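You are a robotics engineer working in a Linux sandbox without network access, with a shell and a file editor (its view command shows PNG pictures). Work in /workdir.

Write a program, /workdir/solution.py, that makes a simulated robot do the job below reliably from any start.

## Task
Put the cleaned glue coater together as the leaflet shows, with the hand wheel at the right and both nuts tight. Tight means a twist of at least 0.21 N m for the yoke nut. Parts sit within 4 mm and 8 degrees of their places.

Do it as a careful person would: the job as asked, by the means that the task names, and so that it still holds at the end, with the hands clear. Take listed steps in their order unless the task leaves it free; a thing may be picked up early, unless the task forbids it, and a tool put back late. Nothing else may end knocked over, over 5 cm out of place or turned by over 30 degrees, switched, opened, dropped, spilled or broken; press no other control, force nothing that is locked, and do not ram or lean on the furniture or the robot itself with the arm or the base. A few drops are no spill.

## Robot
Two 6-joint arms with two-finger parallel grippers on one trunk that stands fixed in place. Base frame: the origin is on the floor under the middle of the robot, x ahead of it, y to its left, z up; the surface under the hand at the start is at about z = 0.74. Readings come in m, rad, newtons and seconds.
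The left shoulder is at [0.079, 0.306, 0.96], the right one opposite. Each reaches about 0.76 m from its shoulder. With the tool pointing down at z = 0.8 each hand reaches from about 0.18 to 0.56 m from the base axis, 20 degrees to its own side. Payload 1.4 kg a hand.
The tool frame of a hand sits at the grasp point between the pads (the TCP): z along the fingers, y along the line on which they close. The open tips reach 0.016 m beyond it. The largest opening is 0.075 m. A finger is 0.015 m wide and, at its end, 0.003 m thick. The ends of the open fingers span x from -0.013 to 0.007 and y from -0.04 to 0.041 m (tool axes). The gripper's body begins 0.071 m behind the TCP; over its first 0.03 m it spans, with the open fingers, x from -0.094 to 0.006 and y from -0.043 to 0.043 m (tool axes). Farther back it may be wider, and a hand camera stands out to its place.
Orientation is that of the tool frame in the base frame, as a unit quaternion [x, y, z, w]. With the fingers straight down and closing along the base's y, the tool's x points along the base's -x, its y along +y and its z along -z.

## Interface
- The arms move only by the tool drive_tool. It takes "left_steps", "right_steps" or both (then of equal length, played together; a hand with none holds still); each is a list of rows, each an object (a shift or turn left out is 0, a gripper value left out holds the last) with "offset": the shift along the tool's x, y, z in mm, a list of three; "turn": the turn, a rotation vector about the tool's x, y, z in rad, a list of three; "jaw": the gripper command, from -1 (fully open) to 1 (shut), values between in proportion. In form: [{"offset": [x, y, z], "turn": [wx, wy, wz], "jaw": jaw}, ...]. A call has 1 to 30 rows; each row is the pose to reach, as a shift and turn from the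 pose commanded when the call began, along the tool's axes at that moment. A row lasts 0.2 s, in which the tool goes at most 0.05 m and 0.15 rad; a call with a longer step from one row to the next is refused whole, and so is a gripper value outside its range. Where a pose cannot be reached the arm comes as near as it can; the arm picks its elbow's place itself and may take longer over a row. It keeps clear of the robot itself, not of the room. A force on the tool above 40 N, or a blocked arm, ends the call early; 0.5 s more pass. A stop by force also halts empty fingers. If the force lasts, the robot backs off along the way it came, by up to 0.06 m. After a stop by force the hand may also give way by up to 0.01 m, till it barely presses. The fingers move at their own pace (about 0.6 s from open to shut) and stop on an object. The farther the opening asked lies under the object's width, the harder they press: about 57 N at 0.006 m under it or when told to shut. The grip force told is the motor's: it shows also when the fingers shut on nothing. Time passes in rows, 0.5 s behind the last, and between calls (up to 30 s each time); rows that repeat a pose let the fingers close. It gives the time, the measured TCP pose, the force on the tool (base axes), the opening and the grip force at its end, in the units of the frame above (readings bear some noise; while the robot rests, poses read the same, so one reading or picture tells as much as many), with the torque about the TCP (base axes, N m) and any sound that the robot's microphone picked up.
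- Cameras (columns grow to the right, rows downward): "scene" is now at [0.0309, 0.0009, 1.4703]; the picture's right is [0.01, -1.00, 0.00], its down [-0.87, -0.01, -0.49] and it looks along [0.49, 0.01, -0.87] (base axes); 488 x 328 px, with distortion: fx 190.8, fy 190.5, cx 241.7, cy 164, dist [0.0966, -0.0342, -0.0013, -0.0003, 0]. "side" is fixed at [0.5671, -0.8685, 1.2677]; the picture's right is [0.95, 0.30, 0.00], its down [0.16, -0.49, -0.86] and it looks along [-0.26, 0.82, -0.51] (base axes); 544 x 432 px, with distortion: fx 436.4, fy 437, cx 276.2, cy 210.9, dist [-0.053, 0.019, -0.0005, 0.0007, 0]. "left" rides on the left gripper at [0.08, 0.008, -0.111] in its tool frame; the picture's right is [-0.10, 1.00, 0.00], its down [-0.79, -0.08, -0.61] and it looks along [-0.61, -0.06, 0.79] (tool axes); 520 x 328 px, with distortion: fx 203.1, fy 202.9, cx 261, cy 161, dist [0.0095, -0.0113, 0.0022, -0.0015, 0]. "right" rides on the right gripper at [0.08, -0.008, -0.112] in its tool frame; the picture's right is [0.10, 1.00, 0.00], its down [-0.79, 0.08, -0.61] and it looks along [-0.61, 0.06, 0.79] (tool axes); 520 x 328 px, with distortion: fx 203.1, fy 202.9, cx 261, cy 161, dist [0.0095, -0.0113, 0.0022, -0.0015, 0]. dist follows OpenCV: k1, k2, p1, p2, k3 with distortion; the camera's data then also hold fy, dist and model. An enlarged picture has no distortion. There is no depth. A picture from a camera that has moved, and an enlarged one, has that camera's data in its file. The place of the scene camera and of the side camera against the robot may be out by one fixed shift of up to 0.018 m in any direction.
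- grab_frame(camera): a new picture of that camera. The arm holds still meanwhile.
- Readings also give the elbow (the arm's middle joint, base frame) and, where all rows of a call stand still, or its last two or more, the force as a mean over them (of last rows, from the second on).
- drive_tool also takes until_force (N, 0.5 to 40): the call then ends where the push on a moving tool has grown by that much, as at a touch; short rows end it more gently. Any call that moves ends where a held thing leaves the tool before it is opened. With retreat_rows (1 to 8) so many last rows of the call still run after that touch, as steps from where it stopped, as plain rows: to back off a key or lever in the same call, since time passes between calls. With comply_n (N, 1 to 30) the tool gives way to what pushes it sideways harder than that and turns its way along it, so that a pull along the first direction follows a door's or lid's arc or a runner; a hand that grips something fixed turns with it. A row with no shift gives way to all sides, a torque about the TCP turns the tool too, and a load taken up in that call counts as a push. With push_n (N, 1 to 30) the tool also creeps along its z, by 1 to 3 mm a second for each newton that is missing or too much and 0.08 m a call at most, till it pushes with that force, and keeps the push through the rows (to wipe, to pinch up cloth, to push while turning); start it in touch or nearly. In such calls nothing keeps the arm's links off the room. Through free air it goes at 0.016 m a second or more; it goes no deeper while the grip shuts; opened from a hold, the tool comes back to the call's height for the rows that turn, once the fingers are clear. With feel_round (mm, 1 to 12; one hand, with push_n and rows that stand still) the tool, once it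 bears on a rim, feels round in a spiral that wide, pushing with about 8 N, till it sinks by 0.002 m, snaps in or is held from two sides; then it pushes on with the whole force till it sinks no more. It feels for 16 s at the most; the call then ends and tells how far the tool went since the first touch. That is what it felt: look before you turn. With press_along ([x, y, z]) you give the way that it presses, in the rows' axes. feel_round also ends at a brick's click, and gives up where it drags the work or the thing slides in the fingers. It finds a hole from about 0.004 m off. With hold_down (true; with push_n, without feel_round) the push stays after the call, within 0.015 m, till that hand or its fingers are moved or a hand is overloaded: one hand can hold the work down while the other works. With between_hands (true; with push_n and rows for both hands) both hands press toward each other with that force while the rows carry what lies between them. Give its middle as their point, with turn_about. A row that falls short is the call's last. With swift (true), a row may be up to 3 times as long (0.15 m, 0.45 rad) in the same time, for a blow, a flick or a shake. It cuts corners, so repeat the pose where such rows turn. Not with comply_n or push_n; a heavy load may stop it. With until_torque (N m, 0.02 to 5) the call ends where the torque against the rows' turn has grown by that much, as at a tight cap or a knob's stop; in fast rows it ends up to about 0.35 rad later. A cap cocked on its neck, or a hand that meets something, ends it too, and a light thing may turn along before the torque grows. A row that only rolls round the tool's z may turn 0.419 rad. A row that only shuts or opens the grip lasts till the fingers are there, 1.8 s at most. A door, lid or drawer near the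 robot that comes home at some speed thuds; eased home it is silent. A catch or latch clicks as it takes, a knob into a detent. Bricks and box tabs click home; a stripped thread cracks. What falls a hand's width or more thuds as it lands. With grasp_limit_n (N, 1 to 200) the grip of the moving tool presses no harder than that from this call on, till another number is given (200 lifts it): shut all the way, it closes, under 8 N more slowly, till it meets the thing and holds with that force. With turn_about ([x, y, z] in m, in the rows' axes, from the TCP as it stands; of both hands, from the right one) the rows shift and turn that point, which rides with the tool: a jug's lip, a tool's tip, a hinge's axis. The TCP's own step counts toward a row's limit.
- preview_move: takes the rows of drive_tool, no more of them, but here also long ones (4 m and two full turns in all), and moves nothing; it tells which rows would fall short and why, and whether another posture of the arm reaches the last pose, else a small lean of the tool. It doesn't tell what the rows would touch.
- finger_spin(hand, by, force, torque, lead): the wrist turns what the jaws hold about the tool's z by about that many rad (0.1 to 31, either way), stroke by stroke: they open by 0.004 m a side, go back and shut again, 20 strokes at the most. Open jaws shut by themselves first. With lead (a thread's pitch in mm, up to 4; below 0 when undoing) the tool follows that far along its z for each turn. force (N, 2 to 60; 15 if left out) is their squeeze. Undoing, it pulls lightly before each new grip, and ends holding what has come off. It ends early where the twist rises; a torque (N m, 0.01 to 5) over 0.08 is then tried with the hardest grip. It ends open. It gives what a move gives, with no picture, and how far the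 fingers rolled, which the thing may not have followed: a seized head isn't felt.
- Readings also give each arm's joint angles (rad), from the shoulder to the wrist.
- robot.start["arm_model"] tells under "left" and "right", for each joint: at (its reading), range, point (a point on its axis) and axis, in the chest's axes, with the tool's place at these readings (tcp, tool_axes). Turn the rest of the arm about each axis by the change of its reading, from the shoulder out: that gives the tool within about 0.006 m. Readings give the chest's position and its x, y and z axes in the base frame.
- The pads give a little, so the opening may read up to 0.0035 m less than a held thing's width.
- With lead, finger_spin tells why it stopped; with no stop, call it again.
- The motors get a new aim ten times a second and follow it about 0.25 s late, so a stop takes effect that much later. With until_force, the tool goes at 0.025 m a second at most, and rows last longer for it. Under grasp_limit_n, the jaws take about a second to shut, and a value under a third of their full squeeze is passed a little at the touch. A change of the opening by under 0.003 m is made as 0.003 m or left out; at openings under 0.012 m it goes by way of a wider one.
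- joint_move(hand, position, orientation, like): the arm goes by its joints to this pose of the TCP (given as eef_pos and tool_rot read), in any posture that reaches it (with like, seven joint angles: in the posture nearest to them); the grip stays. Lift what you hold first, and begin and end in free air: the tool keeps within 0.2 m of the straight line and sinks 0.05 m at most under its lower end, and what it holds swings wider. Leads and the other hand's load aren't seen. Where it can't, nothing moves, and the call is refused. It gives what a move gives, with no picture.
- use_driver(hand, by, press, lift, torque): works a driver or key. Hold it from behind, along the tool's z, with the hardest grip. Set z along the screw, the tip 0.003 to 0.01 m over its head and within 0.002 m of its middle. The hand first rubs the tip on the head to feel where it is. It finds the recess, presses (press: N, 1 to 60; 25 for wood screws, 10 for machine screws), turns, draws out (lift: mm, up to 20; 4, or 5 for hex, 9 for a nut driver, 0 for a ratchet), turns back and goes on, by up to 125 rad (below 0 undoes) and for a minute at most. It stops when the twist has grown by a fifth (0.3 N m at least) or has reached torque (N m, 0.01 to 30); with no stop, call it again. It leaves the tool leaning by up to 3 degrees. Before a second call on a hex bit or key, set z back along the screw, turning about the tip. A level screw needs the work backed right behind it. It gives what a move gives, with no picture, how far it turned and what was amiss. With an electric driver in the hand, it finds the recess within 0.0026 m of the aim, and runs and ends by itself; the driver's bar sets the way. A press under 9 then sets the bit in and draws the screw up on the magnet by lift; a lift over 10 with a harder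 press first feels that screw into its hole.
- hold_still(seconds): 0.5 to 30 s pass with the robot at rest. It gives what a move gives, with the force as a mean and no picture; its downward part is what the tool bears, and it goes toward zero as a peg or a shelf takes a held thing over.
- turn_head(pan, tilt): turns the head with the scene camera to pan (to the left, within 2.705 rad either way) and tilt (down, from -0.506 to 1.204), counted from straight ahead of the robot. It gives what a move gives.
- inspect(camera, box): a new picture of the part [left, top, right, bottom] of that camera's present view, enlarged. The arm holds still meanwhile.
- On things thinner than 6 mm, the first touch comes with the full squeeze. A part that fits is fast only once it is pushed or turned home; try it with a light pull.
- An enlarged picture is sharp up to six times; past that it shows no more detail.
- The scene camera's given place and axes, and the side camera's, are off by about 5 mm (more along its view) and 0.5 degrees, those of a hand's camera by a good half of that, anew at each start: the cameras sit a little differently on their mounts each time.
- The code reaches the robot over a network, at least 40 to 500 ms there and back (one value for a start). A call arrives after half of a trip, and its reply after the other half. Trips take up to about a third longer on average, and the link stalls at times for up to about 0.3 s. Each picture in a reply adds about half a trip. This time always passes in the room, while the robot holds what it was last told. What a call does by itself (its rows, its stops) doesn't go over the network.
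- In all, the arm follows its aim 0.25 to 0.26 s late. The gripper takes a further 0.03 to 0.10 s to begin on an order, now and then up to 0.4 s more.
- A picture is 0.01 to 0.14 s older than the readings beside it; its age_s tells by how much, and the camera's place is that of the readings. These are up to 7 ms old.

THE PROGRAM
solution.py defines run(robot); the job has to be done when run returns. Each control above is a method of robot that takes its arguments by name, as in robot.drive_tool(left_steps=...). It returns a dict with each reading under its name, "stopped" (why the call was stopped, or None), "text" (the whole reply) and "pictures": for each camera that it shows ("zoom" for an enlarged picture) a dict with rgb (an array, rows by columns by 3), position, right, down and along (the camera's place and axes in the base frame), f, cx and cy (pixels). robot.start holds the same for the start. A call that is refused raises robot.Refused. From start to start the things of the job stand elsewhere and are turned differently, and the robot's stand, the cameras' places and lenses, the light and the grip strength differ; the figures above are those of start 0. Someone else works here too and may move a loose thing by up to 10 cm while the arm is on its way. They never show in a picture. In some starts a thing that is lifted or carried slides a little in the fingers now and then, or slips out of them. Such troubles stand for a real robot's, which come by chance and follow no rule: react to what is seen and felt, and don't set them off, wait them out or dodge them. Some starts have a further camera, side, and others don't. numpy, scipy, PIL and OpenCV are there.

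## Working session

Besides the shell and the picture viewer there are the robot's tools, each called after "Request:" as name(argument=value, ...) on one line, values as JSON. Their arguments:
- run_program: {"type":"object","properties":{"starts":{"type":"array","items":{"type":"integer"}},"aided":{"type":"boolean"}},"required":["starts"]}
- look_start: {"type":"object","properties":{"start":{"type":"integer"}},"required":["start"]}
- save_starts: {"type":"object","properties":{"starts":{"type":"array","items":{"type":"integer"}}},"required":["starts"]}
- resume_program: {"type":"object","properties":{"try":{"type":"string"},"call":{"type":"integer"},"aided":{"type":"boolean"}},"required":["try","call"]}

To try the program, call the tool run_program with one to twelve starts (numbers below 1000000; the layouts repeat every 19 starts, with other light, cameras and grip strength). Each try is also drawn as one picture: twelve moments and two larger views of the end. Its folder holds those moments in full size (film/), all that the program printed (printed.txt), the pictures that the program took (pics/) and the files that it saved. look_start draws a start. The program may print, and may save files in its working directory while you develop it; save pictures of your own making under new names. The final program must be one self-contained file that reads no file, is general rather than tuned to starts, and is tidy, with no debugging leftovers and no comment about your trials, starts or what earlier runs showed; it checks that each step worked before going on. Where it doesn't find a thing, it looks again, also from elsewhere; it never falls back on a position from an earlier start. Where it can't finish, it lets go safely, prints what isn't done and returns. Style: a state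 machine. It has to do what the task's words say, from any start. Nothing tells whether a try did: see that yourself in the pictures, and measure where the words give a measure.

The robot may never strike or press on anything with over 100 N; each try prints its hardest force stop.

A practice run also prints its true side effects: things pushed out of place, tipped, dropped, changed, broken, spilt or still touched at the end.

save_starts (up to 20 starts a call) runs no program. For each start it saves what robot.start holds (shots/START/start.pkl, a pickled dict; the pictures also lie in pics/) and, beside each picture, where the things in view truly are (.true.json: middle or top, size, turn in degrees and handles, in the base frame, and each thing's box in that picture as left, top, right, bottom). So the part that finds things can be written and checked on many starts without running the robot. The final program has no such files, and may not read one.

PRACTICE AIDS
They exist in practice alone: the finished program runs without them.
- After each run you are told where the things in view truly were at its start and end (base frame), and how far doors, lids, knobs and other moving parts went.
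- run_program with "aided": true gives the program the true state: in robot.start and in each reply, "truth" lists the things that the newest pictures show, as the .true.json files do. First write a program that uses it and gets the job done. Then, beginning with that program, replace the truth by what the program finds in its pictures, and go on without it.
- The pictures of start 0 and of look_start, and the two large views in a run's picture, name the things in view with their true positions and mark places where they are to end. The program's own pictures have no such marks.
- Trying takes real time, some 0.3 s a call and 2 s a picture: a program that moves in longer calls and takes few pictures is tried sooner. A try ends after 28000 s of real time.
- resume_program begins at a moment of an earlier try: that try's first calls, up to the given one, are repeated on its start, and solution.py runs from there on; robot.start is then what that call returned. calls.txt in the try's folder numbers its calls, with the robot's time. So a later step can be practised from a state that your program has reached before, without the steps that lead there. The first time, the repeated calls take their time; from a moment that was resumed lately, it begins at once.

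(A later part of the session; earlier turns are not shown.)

View /workdir/runs/037_start88/film.png

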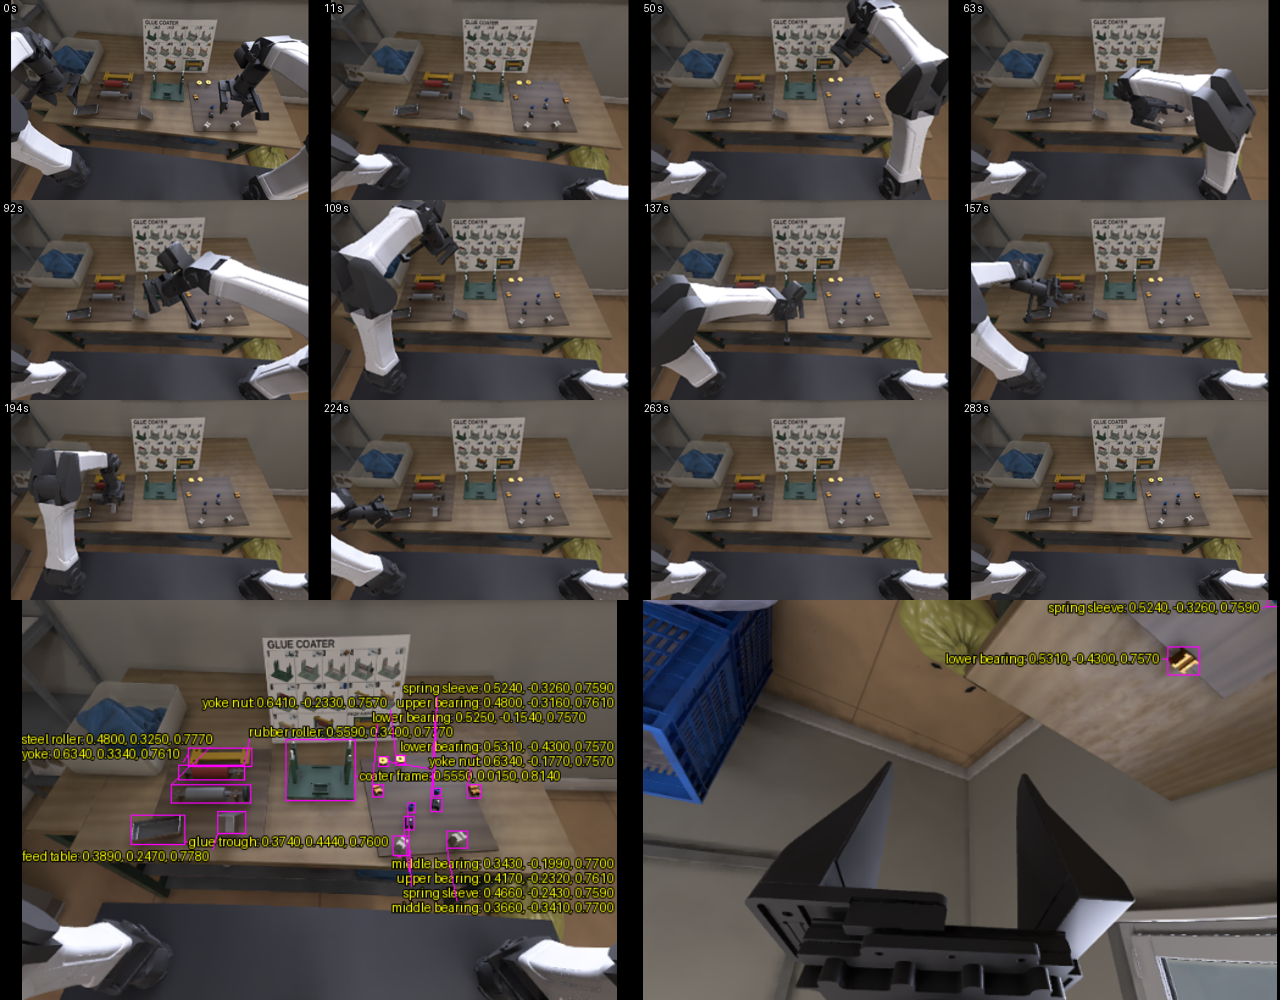

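```bash
cd /workdir; cat src/e_plan.py
```

```text
# ---------------------------------------------------------------- choosing grips

STAND_OFF = 55 * MM
LIFT = 30 * MM
LEG_COST = 1.6
STROKE_OPENING = 46 * MM
STROKE_STEP = 7.5 * DEG


def ease(slack):
    """Worth of a posture with so much slack in its tightest joint."""
    return np.where(slack > 0.04, -4 * np.maximum(0.28 - slack, 0), -np.inf)


def roominess(apart, above):
    """Worth of so much room to other things and to the ground."""
    worth = -np.maximum(9 * MM - apart, 0) / (6 * MM) - np.maximum(4.5 * MM - above, 0) / (4 * MM)
    worth -= np.maximum(2 * MM - apart, 0) / (1 * MM)
    return np.where((apart > 0.6 * MM) & (above > 2.4 * MM), worth, -np.inf)


def outlook(tools):
    """Worth of the hand camera's view, which should come from above."""
    down = tools[:, 2, :3] @ unit((0.08, 0, -0.111))
    return -1.8 * np.maximum(0.72 - down, 0)


class Station:
    """A pose of a part, and what each grip of each arm is worth there.

    scores (arm, look-alike pose, grip) start from the reach alone and fall as
    they are checked against the things around.
    """

    def __init__(self, bench, linkages, kind, T, cloud, grips=None):
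        self.bench, self.linkages, self.kind, self.T, self.cloud = bench, linkages, kind, T, cloud
        self.grips = grips or kind.grips
        self.lift = LIFT
        if kind is not FRAME and bench.in_frame(T):
            self.lift = max(bench.frame.place[2] + (STUD_TOP + 12) * MM - kind.lowest(T), LIFT)
        self.poses = T @ kind.alike
        self.scores = np.full((len(linkages), len(kind.alike), len(self.grips.G)), -np.inf, np.float32)
        self.checked = np.zeros(self.scores.shape, bool)
        alike, grip = np.nonzero(self._off_the_ground())
        tools = self.poses[alike] @ self.grips.G[grip]
        for arm, linkage in enumerate(linkages):
            slack, live = np.full(len(tools), np.inf), np.arange(len(tools))
            for move in self.moves():
                slack[live] = np.minimum(slack[live], linkage.slack(linkage.joints(move(tools[live]))))
                live = live[slack[live] > 0]
            self.scores[arm, alike, grip] = ease(slack) + outlook(tools)

    def moves(self):
        return (lambda T: T, lambda T: backed(T, STAND_OFF), lambda T: shifted(T, self.lift * EZ))

    def _off_the_ground(self):
        up = np.einsum("sj,njk->snk", self.poses[:, 2], self.grips.G)
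        fingers = (up[..., :3] @ (FINGER_CORNERS * (1, 0, 1)).T
                   - np.abs(up[..., 1:2]) * (FINGER_CORNERS[:, 1] + self.grips.opening[:, None] / 2))
        lowest = up[..., 3] + np.minimum(fingers.min(2), (up[..., :3] @ PALM_CORNERS.T).min(2))
        return lowest > self.bench.ground(self.T[None, :3, 3], -40 * MM)[0] + 2 * MM

    def best(self):
        return self.scores.max(1)

    def tool(self, arm, grip):
        alike = self.scores[arm, :, grip].argmax()
        return self.poses[alike] @ self.grips.G[grip]

    def check(self, arm, grips):
        """Checks each grip's best look-alike pose; tells whether the first was checked before."""
        alike = self.scores[arm][:, grips].argmax(0)
        fresh = ~self.checked[arm, alike, grips] & np.isfinite(self.scores[arm, alike, grips])
        alike, chosen = alike[fresh], grips[fresh]
        if len(chosen):
            self.scores[arm, alike, chosen] += self.room(arm, self.poses[alike] @ self.grips.G[chosen], chosen)
            self.checked[arm, alike, chosen] = True
        return not fresh[0]

    def _along(self, arm, ways, gaps):
        """Worth of the least room over several poses of each candidate."""
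        worth = np.zeros(len(gaps))
        for tools in ways:
            live = np.isfinite(worth)
            if live.any():
                room = self.bench.clearance(self.linkages[arm], tools[live], gaps[live], self.cloud)
                worth[live] = np.minimum(worth[live], roominess(*room))
        return worth

    def room(self, arm, tools, grips):
        ways = [tools, backed(tools, 20 * MM), backed(tools, STAND_OFF)]
        ways += [shifted(tools, h * EZ) for h in np.arange(self.lift, 10 * MM, -25 * MM)]
        return self._along(arm, ways, self.grips.opening[grips])


class SeatStation(Station):
    """A seat in the frame; the part may be let go some way above it."""

    def __init__(self, bench, linkages, seat, cloud):
        self.seat = seat
        self.drop = {}
        super().__init__(bench, linkages, seat.kind, bench.frame.T @ seat.at, cloud)

    def moves(self):
        seat = self.seat
        return (lambda T: shifted(T, seat.clear * EZ), lambda T: shifted(T, seat.drops[-1] * EZ),
                lambda T: backed(shifted(T, seat.drops[-1] * EZ), STAND_OFF))

    def _off_the_ground(self):
        return np.ones(self.scores.shape[1:], bool)

    def room(self, arm, tools, grips):
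        seat, width = self.seat, self.grips.width[grips]
        heights = np.arange(seat.drops[-1], seat.clear + 10 * MM, 15 * MM)
        way_down = self._along(arm, [shifted(tools, h * EZ) for h in heights], width)
        worth = np.full((len(seat.drops), len(tools)), -np.inf)
        live = np.isfinite(way_down)
        for k, drop in reversed(list(enumerate(seat.drops))):
            low = shifted(tools[live], drop * EZ)
            room = self._along(arm, [backed(low, b) for b in (0, 20 * MM, STAND_OFF)], width[live] + seat.spare)
            room[self.linkages[arm].slack(self.linkages[arm].joints(low)) < 0.04] = -np.inf
            worth[k, live] = np.minimum(room, way_down[live]) - 0.5 * (k / len(seat.drops)) ** 2
            worth[k] -= 1.2 * bool(drop and seat.outward)
            live &= np.isfinite(worth[k])
        for tool, k in zip(tools, worth.argmax(0)):
            self.drop[tool.round(5).tobytes()] = seat.drops[k]
        return worth.max(0)

    def drop_for(self, tool):
        return self.drop[tool.round(5).tobytes()]


class Leg:
    """One carry: an arm takes a part at one station and leaves it at the next."""

    def __init__(self, arm, grip, start, goal):
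        self.arm, self.grip, self.start, self.goal = arm, grip, start, goal
        self.take, self.leave = start.tool(arm, grip), goal.tool(arm, grip)
        self.width, self.opening = start.grips.width[grip], start.grips.opening[grip]

    def shun(self, bench):
        """Makes this grip, and those like it, worth less from now on."""
        kind, grips = self.start.kind, self.start.grips
        alike = np.einsum("nij,ij->n", grips.G[:, :3, :3], grips.G[self.grip, :3, :3]) > 1 + 2 * np.cos(22 * DEG)
        handicap = bench.handicaps.setdefault(kind, np.zeros((len(HANDS), len(grips.G)), np.float32))
        handicap[self.arm, alike & (grips.width == self.width)] += 0.7


def chain(start, goals, rests, count, floor=-np.inf):
    """The best way from start to one of the goals in so many legs, and its worth."""
    worth = start.grips.worth.astype(np.float32)
    layers = [[start]] + [rests] * (count - 1) + [goals]
    tables = {id(layer): np.array([s.best().ravel() for s in layer]) for layer in layers}
    each = np.tile(worth, len(start.linkages)) - np.ravel(start.bench.handicaps.get(start.kind, 0))
    for _ in range(400):
        values, holds = [np.zeros(1, np.float32)], []
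        for before, after in zip(layers, layers[1:]):
            live = np.isfinite(values[-1])
            holds.append((values[-1][live, None] + tables[id(before)][live]).max(0, initial=-np.inf) + each)
            values.append((holds[-1] + tables[id(after)]).max(1) - LEG_COST)
        at, total = int(values[-1].argmax()), float(values[-1].max())
        if not total > floor:
            break
        legs, sound = [], True
        for k in reversed(range(count)):
            options = holds[k] + tables[id(layers[k + 1])][at]
            choice = int(options.argmax())
            arm, grip = divmod(choice, len(worth))
            came = int((values[k] + tables[id(layers[k])][:, choice]).argmax())
            rivals = options.reshape(-1, len(worth))[arm]
            batch = np.argsort(-rivals, kind="stable")[:min(60, np.isfinite(rivals).sum())]
            ends = ((layers[k], came), (layers[k + 1], at))
            legs.insert(0, Leg(arm, grip, *(layer[i] for layer, i in ends)))
            for layer, i in ends:
                sound &= layer[i].check(arm, batch)
                tables[id(layer)][i] = layer[i].best().ravel()
            at = came
        if sound:
            return legs, total
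    return None, -np.inf


def free_spots(bench, thing, others, count=9):
    """Level places, clear of the other points, where a part can be set down and gripped anew."""
    x, y = np.meshgrid(np.arange(0.22, 0.58, 0.02), np.arange(-0.5, 0.64, 0.02))
    spots = np.c_[x.ravel(), y.ravel(), 0 * x.ravel()]
    size = min(thing.kind.shape.radius, 0.035)
    height = bench.ground(spots, size + 10 * MM)
    level = height == bench.ground(spots, -size - 10 * MM)
    spots[:, 2] = height
    room = cKDTree(others[::4, :2]).query(spots[:, :2])[0] - size
    merit = np.where(level & (room > 0.025) & (bench.inside(spots) > 0.04), np.minimum(room, 0.08), -np.inf)
    merit -= 0.15 * np.hypot(spots[:, 0] - 0.36, spots[:, 1] - bench.frame.place[1])
    chosen = []
    while len(chosen) < count and np.isfinite(merit.max()):
        chosen.append(spots[merit.argmax()])
        merit[np.linalg.norm(spots - chosen[-1], axis=1) < 0.09] = -np.inf
    return chosen


def rest_poses(bench, thing, reserved=()):
    """Poses in which a part can lie at the free spots."""
    others = np.vstack([bench.cloud([thing]), np.reshape(reserved, (-1, 3))])
    kind, cloud, spots = thing.kind, cKDTree(others[::3]), free_spots(bench, thing, others)
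    poses = []
    for T, spot in itertools.product(kind.stances[::2], spots):
        T = shifted(T, spot - kind.lowest(T) * EZ)
        points = apply(T, kind.cloud[::8])
        if (np.all(bench.ground(points, 6 * MM) <= spot[2]) and bench.inside(points).min() > -0.02
                and cloud.query(points)[0].min() > 15 * MM):
            poses.append(T)
    return poses


def plan(bench, linkages, thing, seats):
    """The legs that bring a part into one of the seats, or None."""
    cloud = bench.cloud([thing])
    start = Station(bench, linkages, thing.kind, thing.T, cloud)
    goals = [SeatStation(bench, linkages, seat, cloud) for seat in seats]
    legs, worth = chain(start, goals, [], 1)
    rests = None
    for count in (2, 3):
        if worth < -count * LEG_COST - 1.0:
            if rests is None:
                rests = [Station(bench, linkages, thing.kind, T, cloud) for T in rest_poses(bench, thing)]
            if rests:
                other, other_worth = chain(start, goals, rests, count, worth)
                if other:
                    legs, worth = other, other_worth
    return legs, worth


def obstacles(bench, linkages, thing, seats):
    """The loose parts without which there would be a way to bring a part to a seat, and the room that it needs."""
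    others = [t for t in bench.loose() if t is not thing]
    bare = copy.copy(bench)
    bare.things = [t for t in bench.things if t not in others]
    needed = [np.zeros((0, 3))]
    for leg in plan(bare, linkages, thing, seats)[0] or ():
        tools = np.array([backed(T, by) for T in (leg.take, leg.leave) for by in (0, STAND_OFF)])
        needed += [gripper_corners(tools, leg.opening).reshape(-1, 3), apply(leg.goal.T, thing.kind.cloud)]
    needed = np.vstack(needed)
    tree = cKDTree(needed)
    gaps = [tree.query(t.cloud)[0].min() for t in others]
    return [others[k] for k in np.argsort(gaps) if gaps[k] < 0.05], needed[needed[:, 2] < TABLE_Z + 0.08]


def plan_aside(bench, linkages, thing, reserved):
    """The leg that takes a part to a free spot, or None."""
    cloud = bench.cloud([thing])
    rests = [Station(bench, linkages, thing.kind, T, cloud) for T in rest_poses(bench, thing, reserved)]
    return chain(Station(bench, linkages, thing.kind, thing.T, cloud), rests, [], 1)[0] if rests else None


def plan_fetch(bench, linkages, thing):
    """The leg that takes a small part, gripped from any side as if it were an upright drum, to a free spot; or None."""
    points = thing.cloud
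    middle = (points.min(0) + points.max(0)) / 2
    radius, half = np.linalg.norm((points - middle)[:, :2], axis=1).max() / MM, np.ptp(points[:, 2]) / 2 / MM
    drum = Thing(Kind(thing.kind.name, Shape([lathe(((-half, radius), (half, radius)))]), turns(EZ, 36),
                      [Hold(EY, 2 * radius - 1, [(0, 0, z * half) for z in (0, 0.4)], (4, 8, 12), spare=6)]),
                 pose(middle))
    cloud = bench.cloud([thing])
    rests = [Station(bench, linkages, drum.kind, pose(spot + half * MM * EZ), cloud)
             for spot in free_spots(bench, thing, cloud)]
    for rest in rests:
        rest.scores -= 8 * max(rest.T[0, 3] - 0.42, 0)
    legs = chain(Station(bench, linkages, drum.kind, drum.T, cloud), rests, [], 1)[0] if rests else None
    if legs:
        legs[0].start.T, legs[0].goal.T = thing.T, legs[0].leave @ inv(legs[0].take) @ thing.T
    return legs


def plan_release(bench, linkage, thing, grip, opening, origin):
    """A pose in which a part can be let go as it is held, and that of the tool there; or None.

    That is where it came from or at a free spot, and else a little above them.
    """
    held = types.SimpleNamespace(G=inv(grip)[None], opening=np.array([opening]))
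    cloud, best, merit = bench.cloud([thing]), None, -np.inf
    places = rest_poses(bench, thing) + [origin] * (not bench.in_frame(origin))
    for height in np.array([0, 5, 10, 18]) * MM:
        for T in places:
            rest = Station(bench, [linkage], thing.kind, shifted(T, height * EZ), cloud, held)
            rest.scores += 2 * (T[2, 2] > 0.99)
            while rest.best().max() > merit and not rest.check(0, np.array([0])):
                pass
            if rest.best().max() > merit:
                best, merit = (rest.T, rest.tool(0, 0)), rest.best().max()
        if best:
            break
    return best


def plan_rake(bench, linkages, thing):
    """The arm, the tool pose with a fingertip on a part's top, and the shift that drags it nearer; or None.

    The farther behind its middle the tip is, the less it tends to slip or to tip the part over.
    """
    cloud, points = bench.cloud([thing]), thing.cloud
    tree, top = cKDTree(cloud[::3]), points[points[:, 2] > points[:, 2].max() - 2.5 * MM]
    arm = int(np.argmin([norm(thing.place - linkage.shoulder) for linkage in linkages]))
    linkage, drag, gain = linkages[arm], None, 6 * MM
    inward = unit((linkage.shoulder - thing.place) * (1, 1, 0))
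    for angle in np.array([0, -20, 20, -40, 40, -55, 55]) * DEG:
        for length in np.arange(8, 61, 4) * MM:
            moved = points[::6] + length * rot(EZ * angle) @ inward
            if (bench.ground(moved, 3 * MM).max() > points[:, 2].min() + 5 * MM
                    or tree.query(moved)[0].min() < min(8 * MM, tree.query(points[::6])[0].min() - MM)):
                break
            if length * np.cos(angle) ** 3 > gain:
                drag, gain = length * rot(EZ * angle) @ inward, length * np.cos(angle) ** 3
    if drag is None:
        return None
    tools = np.array([turn(EZ, np.arctan2(-inward[1], -inward[0]) + yaw) @ turn(EY, np.pi - tilt) @ turn(EZ, roll)
                      for yaw in np.arange(-30, 31, 15) * DEG for tilt in np.arange(20, 71, 2.5) * DEG
                      for roll in np.arange(-100, 101, 10) * DEG])
    corners = gripper_corners(tools, 0.0)
    tips = corners[np.arange(len(tools)), corners[..., 2].argmin(1)]
    tools = shifted(tools, top.mean(0) - tips)[np.linalg.norm(tips, axis=1) < 25 * MM]
    for share in (1.5, 1.3, 1.1, 0.85, 0.6, 0.3, 0, -0.4):
        touches = shifted(tools, share * ((top - top.mean(0)) @ unit(drag)).min() * unit(drag))
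        worth = np.zeros(len(tools))
        for shift in (0 * drag, drag, 20 * MM * EZ):
            moved = shifted(touches, shift)
            apart, above = bench.clearance(linkage, moved, 0.0, cloud)
            worth += roominess(apart, above - 3 * MM) + ease(linkage.slack(linkage.joints(moved)) + 0.04)
        if np.isfinite(worth).any():
            return arm, touches[worth.argmax()], drag
    return None


def swept(T, goal):
    """Points of the frame's base on its way to another place."""
    base = FRAME.cloud[FRAME.cloud[:, 2] < 6 * MM][::3]
    return np.vstack([apply(blend(T, goal, share), base) for share in np.linspace(0, 1, 9)])


def berth(bench):
    """The best place in both arms' reach to which the frame can slide without meeting a mat."""
    T = bench.frame.T
    corners = box(*np.c_[FRAME.shape.low, FRAME.shape.high].ravel())[::2]
    edge = np.linspace(corners[[0, 1, 3, 2]], corners[[1, 3, 2, 0]], 12).reshape(-1, 3)
    near = [cKDTree(t.cloud[::6, :2]) for t in bench.things[1:] if abs(t.place[1] - T[1, 3]) < 0.3]
    best, merit = T, -np.inf
    for shift in itertools.product(np.arange(0, -0.26, -0.01), np.arange(-0.1, 0.11, 0.01), [0]):
        goal = shifted(T, shift)
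        way = apply(T, edge) + np.linspace(0.15, 1, 7)[:, None, None] * shift
        room = sum(np.all(bench.ground(way, swell) == TABLE_Z) for swell in (4 * MM, 12 * MM, 20 * MM))
        worth = 0.012 * room - abs(goal[0, 3] - 0.39) - 0.25 * abs(goal[1, 3] - 0.03) - 0.1 * abs(shift[1])
        posts = apply(goal, np.outer(SIDES, POST_X * MM * EX))
        if room and bench.inside(way[-1]).min() > -0.02 and bench.inside(posts).min() > 0.032 and worth > merit:
            worth -= 0.025 * sum(tree.query(way[..., :2])[0].min() < 21 * MM for tree in near)
            if worth > merit:
                best, merit = goal, worth
    return best


def plan_pull(bench, linkages, goal):
    """The leg that slides the frame to a place, or None."""
    ends = [Station(bench, linkages, FRAME, T, bench.cloud([bench.frame])) for T in (bench.frame.T, goal)]
    way = unit(goal[:3, 3] - bench.frame.place)
    lever = (FRAME.grips.G[:, :3, 3] - (0, -18 * MM, 0)) @ goal[:3, :3].T
    ends[0].scores += 10 * lever @ way - 20 * np.abs(lever @ np.cross(EZ, way))
    legs = chain(ends[0], ends[1:], [], 1)[0]
    return legs and legs[0]


def plan_strokes(bench, linkages, seat):
    """The best strokes on a nut: each an arm and a row of tool poses that turns clockwise about the stud."""
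    cloud, angles = bench.cloud([seat.thing]), np.arange(2 * np.pi, -2 * np.pi, -STROKE_STEP)
    spins, strokes = bench.frame.T @ seat.at @ hinge(3 * MM * EZ, 2, angles), []
    for tilt, (arm, linkage) in itertools.product(np.arange(-20, 51, 10) * DEG, enumerate(linkages)):
        tools = spins @ turn(EY, np.pi - tilt) @ pose((1.5 * MM, 0, -10 * MM - 2 * MM * abs(np.sin(tilt))))
        q = linkage.joints(tools)
        good = np.minimum(linkage.slack(q), linkage.slack(linkage.joints(backed(tools, 40 * MM)))) > 0.06
        if good.any():
            good[good] = bench.clearance(linkage, tools[good], STROKE_OPENING, cloud)[0] > 1.5 * MM
        good[1:] &= np.abs(np.diff(q, axis=0)).max(1) < 0.3
        first, last = max(np.flatnonzero(np.diff(np.r_[0, good, 0])).reshape(-1, 2), key=np.diff, default=(0, 0))
        count = min(last - first, 21)
        start = (first + last - count) // 2
        if count > 3:
            strokes.append(((count - 3) * np.cos(tilt) ** 4, arm, tools[start:start + count]))
    return [stroke[1:] for stroke in sorted(strokes, key=lambda s: -s[0])[:3]]
```

```bash
cd /workdir; cat src/d_reach.py; sed -n 80,110p runs/037_start88/notes.txt | cut -c1-200
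```

```text
# ---------------------------------------------------------------- the arms' reach

HANDS = ("right", "left")
LIMITS = np.array([(-2.583, 3.019), (-1.536, 2.059), (0.035, 3.054), (-1.536, 1.536), (0.035, 3.107),
                   (-2.059, 2.059)])
UPPER_ARM, FOREARM, CRANK, WRIST = 0.264, np.hypot(0.245, 0.06), np.arctan2(0.06, 0.245), 0.074
LEAST_BEND = 0.6
TO_WRIST = np.array([-0.044, 0, -0.1663])
FLANGE = turn(EY, np.pi / 2) @ pose(-TO_WRIST)


class Linkage:
    """An arm's joints and links, with the errors that its camera has revealed.

    error holds everywhere; drift is the motion that makes up for what is left of
    it near the posture from which the frame was last seen.
    """

    SPREAD = np.r_[[12 * MM] * 3, [1.5 * DEG] * 3, [1.8 * DEG] * 6,
                   np.array([0.06, 0.1, 0.4, 1.2]) * DEG, [1.5 * MM] * 3, [0.35 * DEG] * 3]

    def __init__(self, hand):
        self.side = 1.0 if hand == "right" else -1.0
        self.shoulder = np.array([0.06, -0.3 * self.side, 0.96])
        self.error = np.zeros(len(self.SPREAD))
        self.drift = np.eye(4)
        self.sightings = []

    def links(self, q):
        s, q = self.side, np.moveaxis(q, -1, 0)
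        steps = (hinge(self.shoulder, 2, s * q[0]), hinge(0.02 * EX, 1, q[1]),
                 hinge(UPPER_ARM * EZ, 1, q[2] - np.pi / 2), hinge((0.245, 0, 0.06), 1, q[3]),
                 hinge(WRIST * EX, 2, s * (np.pi / 2 - q[4])), hinge(0 * EX, 0, s * q[5]), FLANGE)
        return list(itertools.accumulate(steps, np.matmul))

    def read_tool(self, q):
        """The tool pose that the robot reads at these joint angles."""
        return self.links(q)[-1]

    def read_joints(self, T):
        """The joint angles at which the robot reads a tool pose, or a stack of them."""
        R = T[..., :3, :3]
        x, y, z = np.moveaxis(T[..., :3, 3] + R @ TO_WRIST - self.shoulder, -1, 0)
        bearing = np.arctan2(y, x)
        c, s = np.cos(bearing)[..., None], np.sin(bearing)[..., None]
        out, across = c * R[..., 0, :] + s * R[..., 1, :], c * R[..., 1, :] - s * R[..., 0, :]
        pitch = np.arctan2(-R[..., 2, 2], out[..., 2])
        u, v = np.hypot(x, y) - 0.02 - WRIST * np.cos(pitch), z + WRIST * np.sin(pitch)
        bend = (u * u + v * v - UPPER_ARM ** 2 - FOREARM ** 2) / (2 * UPPER_ARM * FOREARM)
        bend = np.where(bend < 1, np.arccos(np.clip(bend, -1, 1)), 1 - bend)
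        lift = np.arctan2(u, v) - np.arctan2(FOREARM * np.sin(bend), UPPER_ARM + FOREARM * np.cos(bend))
        return np.stack([self.side * bearing, lift, bend + CRANK, pitch - lift - bend - CRANK + np.pi / 2,
                         np.pi / 2 - self.side * np.arcsin(np.clip(across[..., 2], -1, 1)),
                         self.side * np.arctan2(across[..., 0], across[..., 1])], -1)

    @staticmethod
    def _slip(q, error):
        """How far the links stand from their readings: offsets, and sag under their weight."""
        fore = q[..., 1] + q[..., 2] - np.pi / 2
        hand = fore + q[..., 3]
        wrist = (1.1 + 0.5 * np.sin(q[..., 4])) * np.cos(hand)
        elbow = 5.3 * np.cos(fore - CRANK) + wrist
        loads = np.stack([0 * hand, 8.6 * np.sin(q[..., 1]) + elbow - 7.5, elbow - 5.8, wrist - 0.6,
                          0.5 * np.sin(hand) * np.cos(q[..., 4]), 0 * hand], -1)
        return error[6:12] + loads * np.r_[0, error[12:16], 0]

    def _ends(self, error):
        base = shifted(about(self.shoulder, rot(error[3:6])), error[:3])
        return self.drift @ base, nudged(np.eye(4), error[16:])

    def tool(self, q, error=None):
        """Where the tool truly is at these joint readings."""
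        error = self.error if error is None else error
        base, tip = self._ends(error)
        return base @ self.read_tool(q + self._slip(q, error)) @ tip

    def joints(self, T):
        """The joint readings that truly bring the tool to a pose, or to a stack of them."""
        base, tip = self._ends(self.error)
        q = self.read_joints(inv(base) @ T @ inv(tip))
        return q - self._slip(q - self.error[6:12], self.error)

    def joints_near(self, T):
        """The same; but where the elbow would be too straight, the tool leans outward by a few degrees."""
        q = self.joints(T)
        if q[2] >= LEAST_BEND:
            return q
        axis = unit(np.cross(self.shoulder - T[:3, 3], T[:3, 2]))
        leaning = self.joints(np.array([pose(T[:3, 3], rot(axis * a * DEG) @ T[:3, :3]) for a in np.arange(0, 4, 0.1)]))
        return next((q for q in leaning if q[2] >= LEAST_BEND), leaning[-1])

    @staticmethod
    def slack(q):
        """How far joint angles stay from the limits and from a stretched elbow (rad)."""
        room = np.minimum(q - LIMITS[:, 0], LIMITS[:, 1] - q).min(-1)
        return np.minimum(room, (q[..., 2] - LEAST_BEND) / 1.6 + 0.03)

    def jacobian(self, q, point):
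        """Motion of a point on the tool, and the tool's turn, for each joint's turn."""
        links, s = self.links(q), self.side
        axes = [T[:3, :3] @ a for T, a in zip(links, (s * EZ, EY, EY, EY, -s * EZ, s * EX))]
        return np.array([np.r_[np.cross(a, point - T[:3, 3]), a] for a, T in zip(axes, links)]).T

    def balls(self, q):
        """Centres of balls of 45 mm radius that cover the forearm and wrist, for a stack of angles."""
        fore = q[:, 1] + q[:, 2] - np.pi / 2
        hand = fore + q[:, 3]
        elbow = np.c_[0.02 + UPPER_ARM * np.sin(q[:, 1]), UPPER_ARM * np.cos(q[:, 1])]
        along = FOREARM * np.c_[np.cos(fore - CRANK), -np.sin(fore - CRANK)]
        wrist = elbow + along + WRIST * np.c_[np.cos(hand), -np.sin(hand)]
        flat = np.stack([elbow + k * along for k in (0, 0.25, 0.5, 0.75, 1)]
                        + [wrist, wrist + 0.06 * np.c_[np.sin(hand), np.cos(hand)]], 1)
        bearing = self.side * q[:, :1]
        local = np.stack([flat[..., 0] * np.cos(bearing), flat[..., 0] * np.sin(bearing), flat[..., 1]], -1)
        return self.shoulder + self.error[:3] + local

    def off_body(self, q):
        """How far the arm stays from the room that the robot keeps free round its body."""
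        corners, balls = gripper_corners(self.read_tool(q), WIDEST), self.balls(q) - self.error[:3]
        room = []
        for points, radius in ((corners, 0.0), (balls, 0.04)):
            x, y, z = np.moveaxis(points, -1, 0)
            deck = np.hypot(np.maximum(x - 0.16, 0), np.maximum(z - 0.865, 0))
            room.append(np.minimum(deck, np.hypot(x + 0.043, y) - 0.03).min(1) - radius)
        return np.minimum(*room) - 0.018

    def sensitivity(self, q):
        """How the tool's true pose changes with each error, in units of its spread."""
        here = self.tool(q)
        return np.array([step_between(here, self.tool(q, self.error + step)) / 0.01
                         for step in np.diag(self.SPREAD) * 0.01]).T

    def learn(self, q, T, spread):
        """Takes in that the tool was seen at T, with this covariance, at these readings."""
        spread = spread + np.diag(np.r_[[0.5 * MM] * 3, [0.1 * DEG] * 3] ** 2)
        self.sightings.append([q, T, np.linalg.inv(spread), self.sensitivity(q)])
        for _ in range(4):
            information, pull = np.eye(len(self.error)), -self.error / self.SPREAD
            for joints, seen, firmness, slopes in self.sightings:
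                miss = step_between(self.tool(joints), seen)
                trust = firmness / (1 + miss @ firmness @ miss / 30)
                information += slopes.T @ trust @ slopes
                pull += slopes.T @ trust @ miss
            self.error = self.error + np.linalg.solve(information, pull) * self.SPREAD


# ---------------------------------------------------------------- the bench

TABLE_Z = 0.74
MAT_HEIGHT = 9 * MM
MAT = Shape([box(-167.5, 167.5, -155, 155, 0, 9)], spacing=6)
PEGS = Shape([lathe(((9, 3), (17, 3)), (109, 50 * s), 6) for s in SIDES]).skin(3 * MM)


class Thing:
    """A part on the bench, in a hand or in its seat."""

    def __init__(self, kind, T):
        self.kind, self.T = kind, T
        self.seat, self.inspected = None, False

    @property
    def cloud(self):
        return apply(self.T, self.kind.cloud)

    @property
    def place(self):
        return self.T[:3, 3]


class Seat:
    """A part's place in the frame and the way down into it (heights above the seat, mm).

    The part starts down at clear, meets its guides at mouth, and is let go at one
    of drops.  It is first stirred on the guides, where its friction is rub, up to
    stirs times.  Then it meets them leaning (degrees about x and y) and off to one
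    side (mm along x and y), so that an edge catches as a shove (N) slides it to the
    middle.  On its way down it is pushed outward (N), past the collar of a roller
    below it.  The fingers then open by spare.
    """

    def __init__(self, kind, at, clear, mouth, drops, stirs, lean, aside, shove=2.5, rub=0.35, outward=0, spare=9):
        self.kind, self.at = kind, pose(np.array(at) * MM)
        self.clear, self.mouth, self.drops = clear * MM, mouth * MM, np.array(drops) * MM
        self.stirs, self.rub = stirs, rub
        self.lean, self.aside, self.shove = np.array(lean) * DEG, np.array(aside) * MM, shove
        self.outward, self.spare = outward * np.sign(at[0]), spare * MM
        self.thing, self.tries = None, 0

    def off(self, T):
        """How far a pose (frame's axes) is from this seat; under 1 the part sits in it."""
        home = self.home(T)
        middle = np.vstack([np.diag(self.kind.shape.low), np.diag(self.kind.shape.high)])
        lifted = (apply(T, middle) - apply(home, middle))[:, 2].max() - (8.5 * MM if self.kind is NUT else 0)
        leeway = 1.4 * MM if self.kind in (STEEL, RUBBER) else MM
        return max(lifted / (2.4 * leeway), norm((T - home)[:2, 3]) / (3.4 * leeway), angle_between(T, home) / (7 * DEG))

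    def home(self, T):
        """The part's pose in this seat that looks right and is turned most like T (frame's axes)."""
        at = self.kind.nearest(self.at, T)
        if self.kind.axis is not None:
            at[:3, :3] = swing(T[:3, :3] @ self.kind.axis, at[:3, :3] @ self.kind.axis) @ T[:3, :3]
        return at


def leaflet_steps():
    """The seats in the order of the leaflet; those of one step are in one list."""
    def pair(kind, z, *way, y=0, **more):
        return [Seat(kind, (POST_X * s, y * s, z), *way, **more) for s in SIDES]

    slot, groove = (1, (-4.5, 9), (3, -3)), (2, (0, 3), (-3, 0))
    return [[Seat(TROUGH, (0, 0, 25.2), 120, 4.2, (0,), 0, (-4, 2.5), (-3, -3), 2)],
            pair(LOWER, 36.1, 133, 95.9, (30, 50, 65, 78, 84), *slot),
            [Seat(STEEL, (0, 0, 43.8), 124, 5, (0, 3), *groove, spare=2.4)],
            pair(MIDDLE, 65.1, 117, 79.9, (0, 20, 35, 50, 65), *slot, outward=2),
            [Seat(RUBBER, (0, 0, 85.8), 82, 5, (0, 3), *groove)],
            pair(UPPER, 98.4, 75, 38.1, (0, 12, 22, 28), *slot, outward=2),
            pair(SLEEVE, 111.5, 40, 8.5, (0, 2), 2, (0, 12), (2.5, 0), rub=0.75),
            [Seat(YOKE, (0, 0, 127.8), 42, 26, (0, 6), 4, (0, 0), (1.5, 1.5), 1)],
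            pair(NUT, 140, 34, 17.8, (8.5,), 2, (-8, 8), (2, 2), 1, 0.45, y=STUD_Y),
            [Seat(FEED, (0, SOCKET_Y, 39), 45, 13.8, (0, 4), 1, (-6, 4), (-3, -3))]]


class Bench:
    """What is known of the table and the things on it."""

    def __init__(self, frame):
        self.frame = frame
        self.things = [frame]
        self.mats, self.stands, self.backdrop = [], [], None
        self.fixtures = np.zeros((0, 3))
        self.front = np.array([1.0, 0.0, -0.2])
        self.handicaps, self.misses = {}, []

    def loose(self, kind=None):
        return [t for t in self.things[1:] if not t.seat and kind in (None, t.kind)]

    def assembly(self):
        """The shapes of the frame and of the parts in their seats, with their poses in the frame."""
        return [(t.kind.shape, inv(self.frame.T) @ t.T) for t in self.things if t.seat or t is self.frame]

    def lacks(self, kind):
        """How many parts of a kind are not accounted for."""
        return 1 + (kind in SMALL_PARTS) - sum(t.kind is kind for t in self.things)

    def give_up(self, thing):
        """Forgets a loose part that a hand's camera did not find, and notes where that was."""
        if thing in self.loose():
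            self.things.remove(thing)
            self.misses.append(thing)

    def inside(self, points):
        """How far points lie behind the table's front edge."""
        return points[..., :2] @ self.front[:2] + self.front[2]

    def ground(self, points, swell=0.0):
        """Height of the table or mat under points."""
        height = np.full(np.shape(points)[:-1], TABLE_Z)
        for T in self.mats:
            local = (points[..., :2] - T[:2, 3]) @ T[:2, :2]
            height[np.all(np.abs(local) < MAT.high[:2] + swell, axis=-1)] = TABLE_Z + MAT_HEIGHT
        return height

    def height_of(self, kind, T):
        """How far a part would have to sink to touch the ground, or its stands."""
        points = apply(T, kind.cloud[::max(1, len(kind.cloud) // 400)])
        local = apply(inv(self.frame.T), points)[:, :2]
        on_base = np.all((local > FRAME.shape.low[:2] + 4 * MM) & (local < FRAME.shape.high[:2] - 4 * MM), axis=1)
        ground = np.where(on_base, TABLE_Z + 14.5 * MM, self.ground(points, -1.5 * MM))
        return float((points[:, 2] - ground).min()) - kind.raised

    def in_frame(self, T):
        x, y, _ = apply(inv(self.frame.T), T[:3, 3])
        return abs(x) < 0.1 and abs(y) < 0.045

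    def move_frame(self, T):
        motion = T @ inv(self.frame.T)
        for thing in self.things:
            if thing.seat or thing is self.frame:
                thing.T = motion @ thing.T

    def cloud(self, without=()):
        return np.vstack([self.fixtures] + [t.cloud for t in self.things if t not in without])

    def clearance(self, linkage, tools, gaps, cloud):
        """How far gripper and arm stay from the cloud, and the gripper from the ground."""
        corners = gripper_corners(tools, gaps)
        above = (corners[..., 2] - self.ground(corners, 3 * MM)).min(1)
        low, high = corners.min((0, 1)) - Field.FAR, corners.max((0, 1)) + Field.FAR
        apart = gripper_clearance(tools, gaps, cloud[np.all((cloud > low) & (cloud < high), axis=1)])
        q = linkage.joints(tools)
        balls, apart = linkage.balls(q), np.minimum(apart, linkage.off_body(q))
        above = np.minimum(above, balls[..., 2].min(1) - TABLE_Z - 0.06)
        close = balls[..., 2] < cloud[:, 2].max(initial=0) + 0.07
        if close.any():
            room = np.full(close.shape, np.inf)
            room[close] = cKDTree(cloud[::5], balanced_tree=False).query(balls[close], distance_upper_bound=0.08)[0]
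            apart = np.minimum(apart, room.min(1) - 0.05)
        return apart, above
83    TRUE [0.573 0.015 0.74 ] -90.0 0 believed [0.58  0.007 0.74 ] -90.09
83 STATE MAKE_ROOM
83 STATE PULL
83 PULL [0.58  0.007 0.74 ] [0.39  0.027 0.74 ] None
84    TRUE [0.573 0.015 0.74 ] -90.0 0 believed [0.58  0.007 0.74 ] -90.09
84 STATE MAKE_ROOM
84 STATE PULL
84 PULL [0.58  0.007 0.74 ] [0.39  0.027 0.74 ] None
85    TRUE [0.573 0.015 0.74 ] -90.0 0 believed [0.58  0.007 0.74 ] -90.09
85 STATE MAKE_ROOM
85 STATE CHOOSE
85 STATE INSPECT
91 recognise trough 0.69 2050.74 [-0.   0.8  1.3  1.1  1.7  1. ]
91 STATE CHOOSE
91 TROUBLE no way is found to bring the trough to its place
91 STATE RECOVER
93 STATE CHOOSE
93 STATE SEARCH
109 follow frame 0.72 [-0.1  0.   0.1 -0.  -0.   0. ]
109 STATE CHOOSE
109 TROUBLE no way is found to bring the trough to its place
109 STATE RECOVER
109 STATE CHOOSE
109 STATE SEARCH
124 follow frame 0.73 [-0. -0.  0. -0. -0.  0.]
124 STATE CHOOSE
124 TROUBLE no way is found to bring the trough to its place
124 STATE RECOVER
124 STATE CHOOSE
124 STATE SEARCH
139 follow frame 0.72 [-0.  0.  0.  0.  0.  0.]
```

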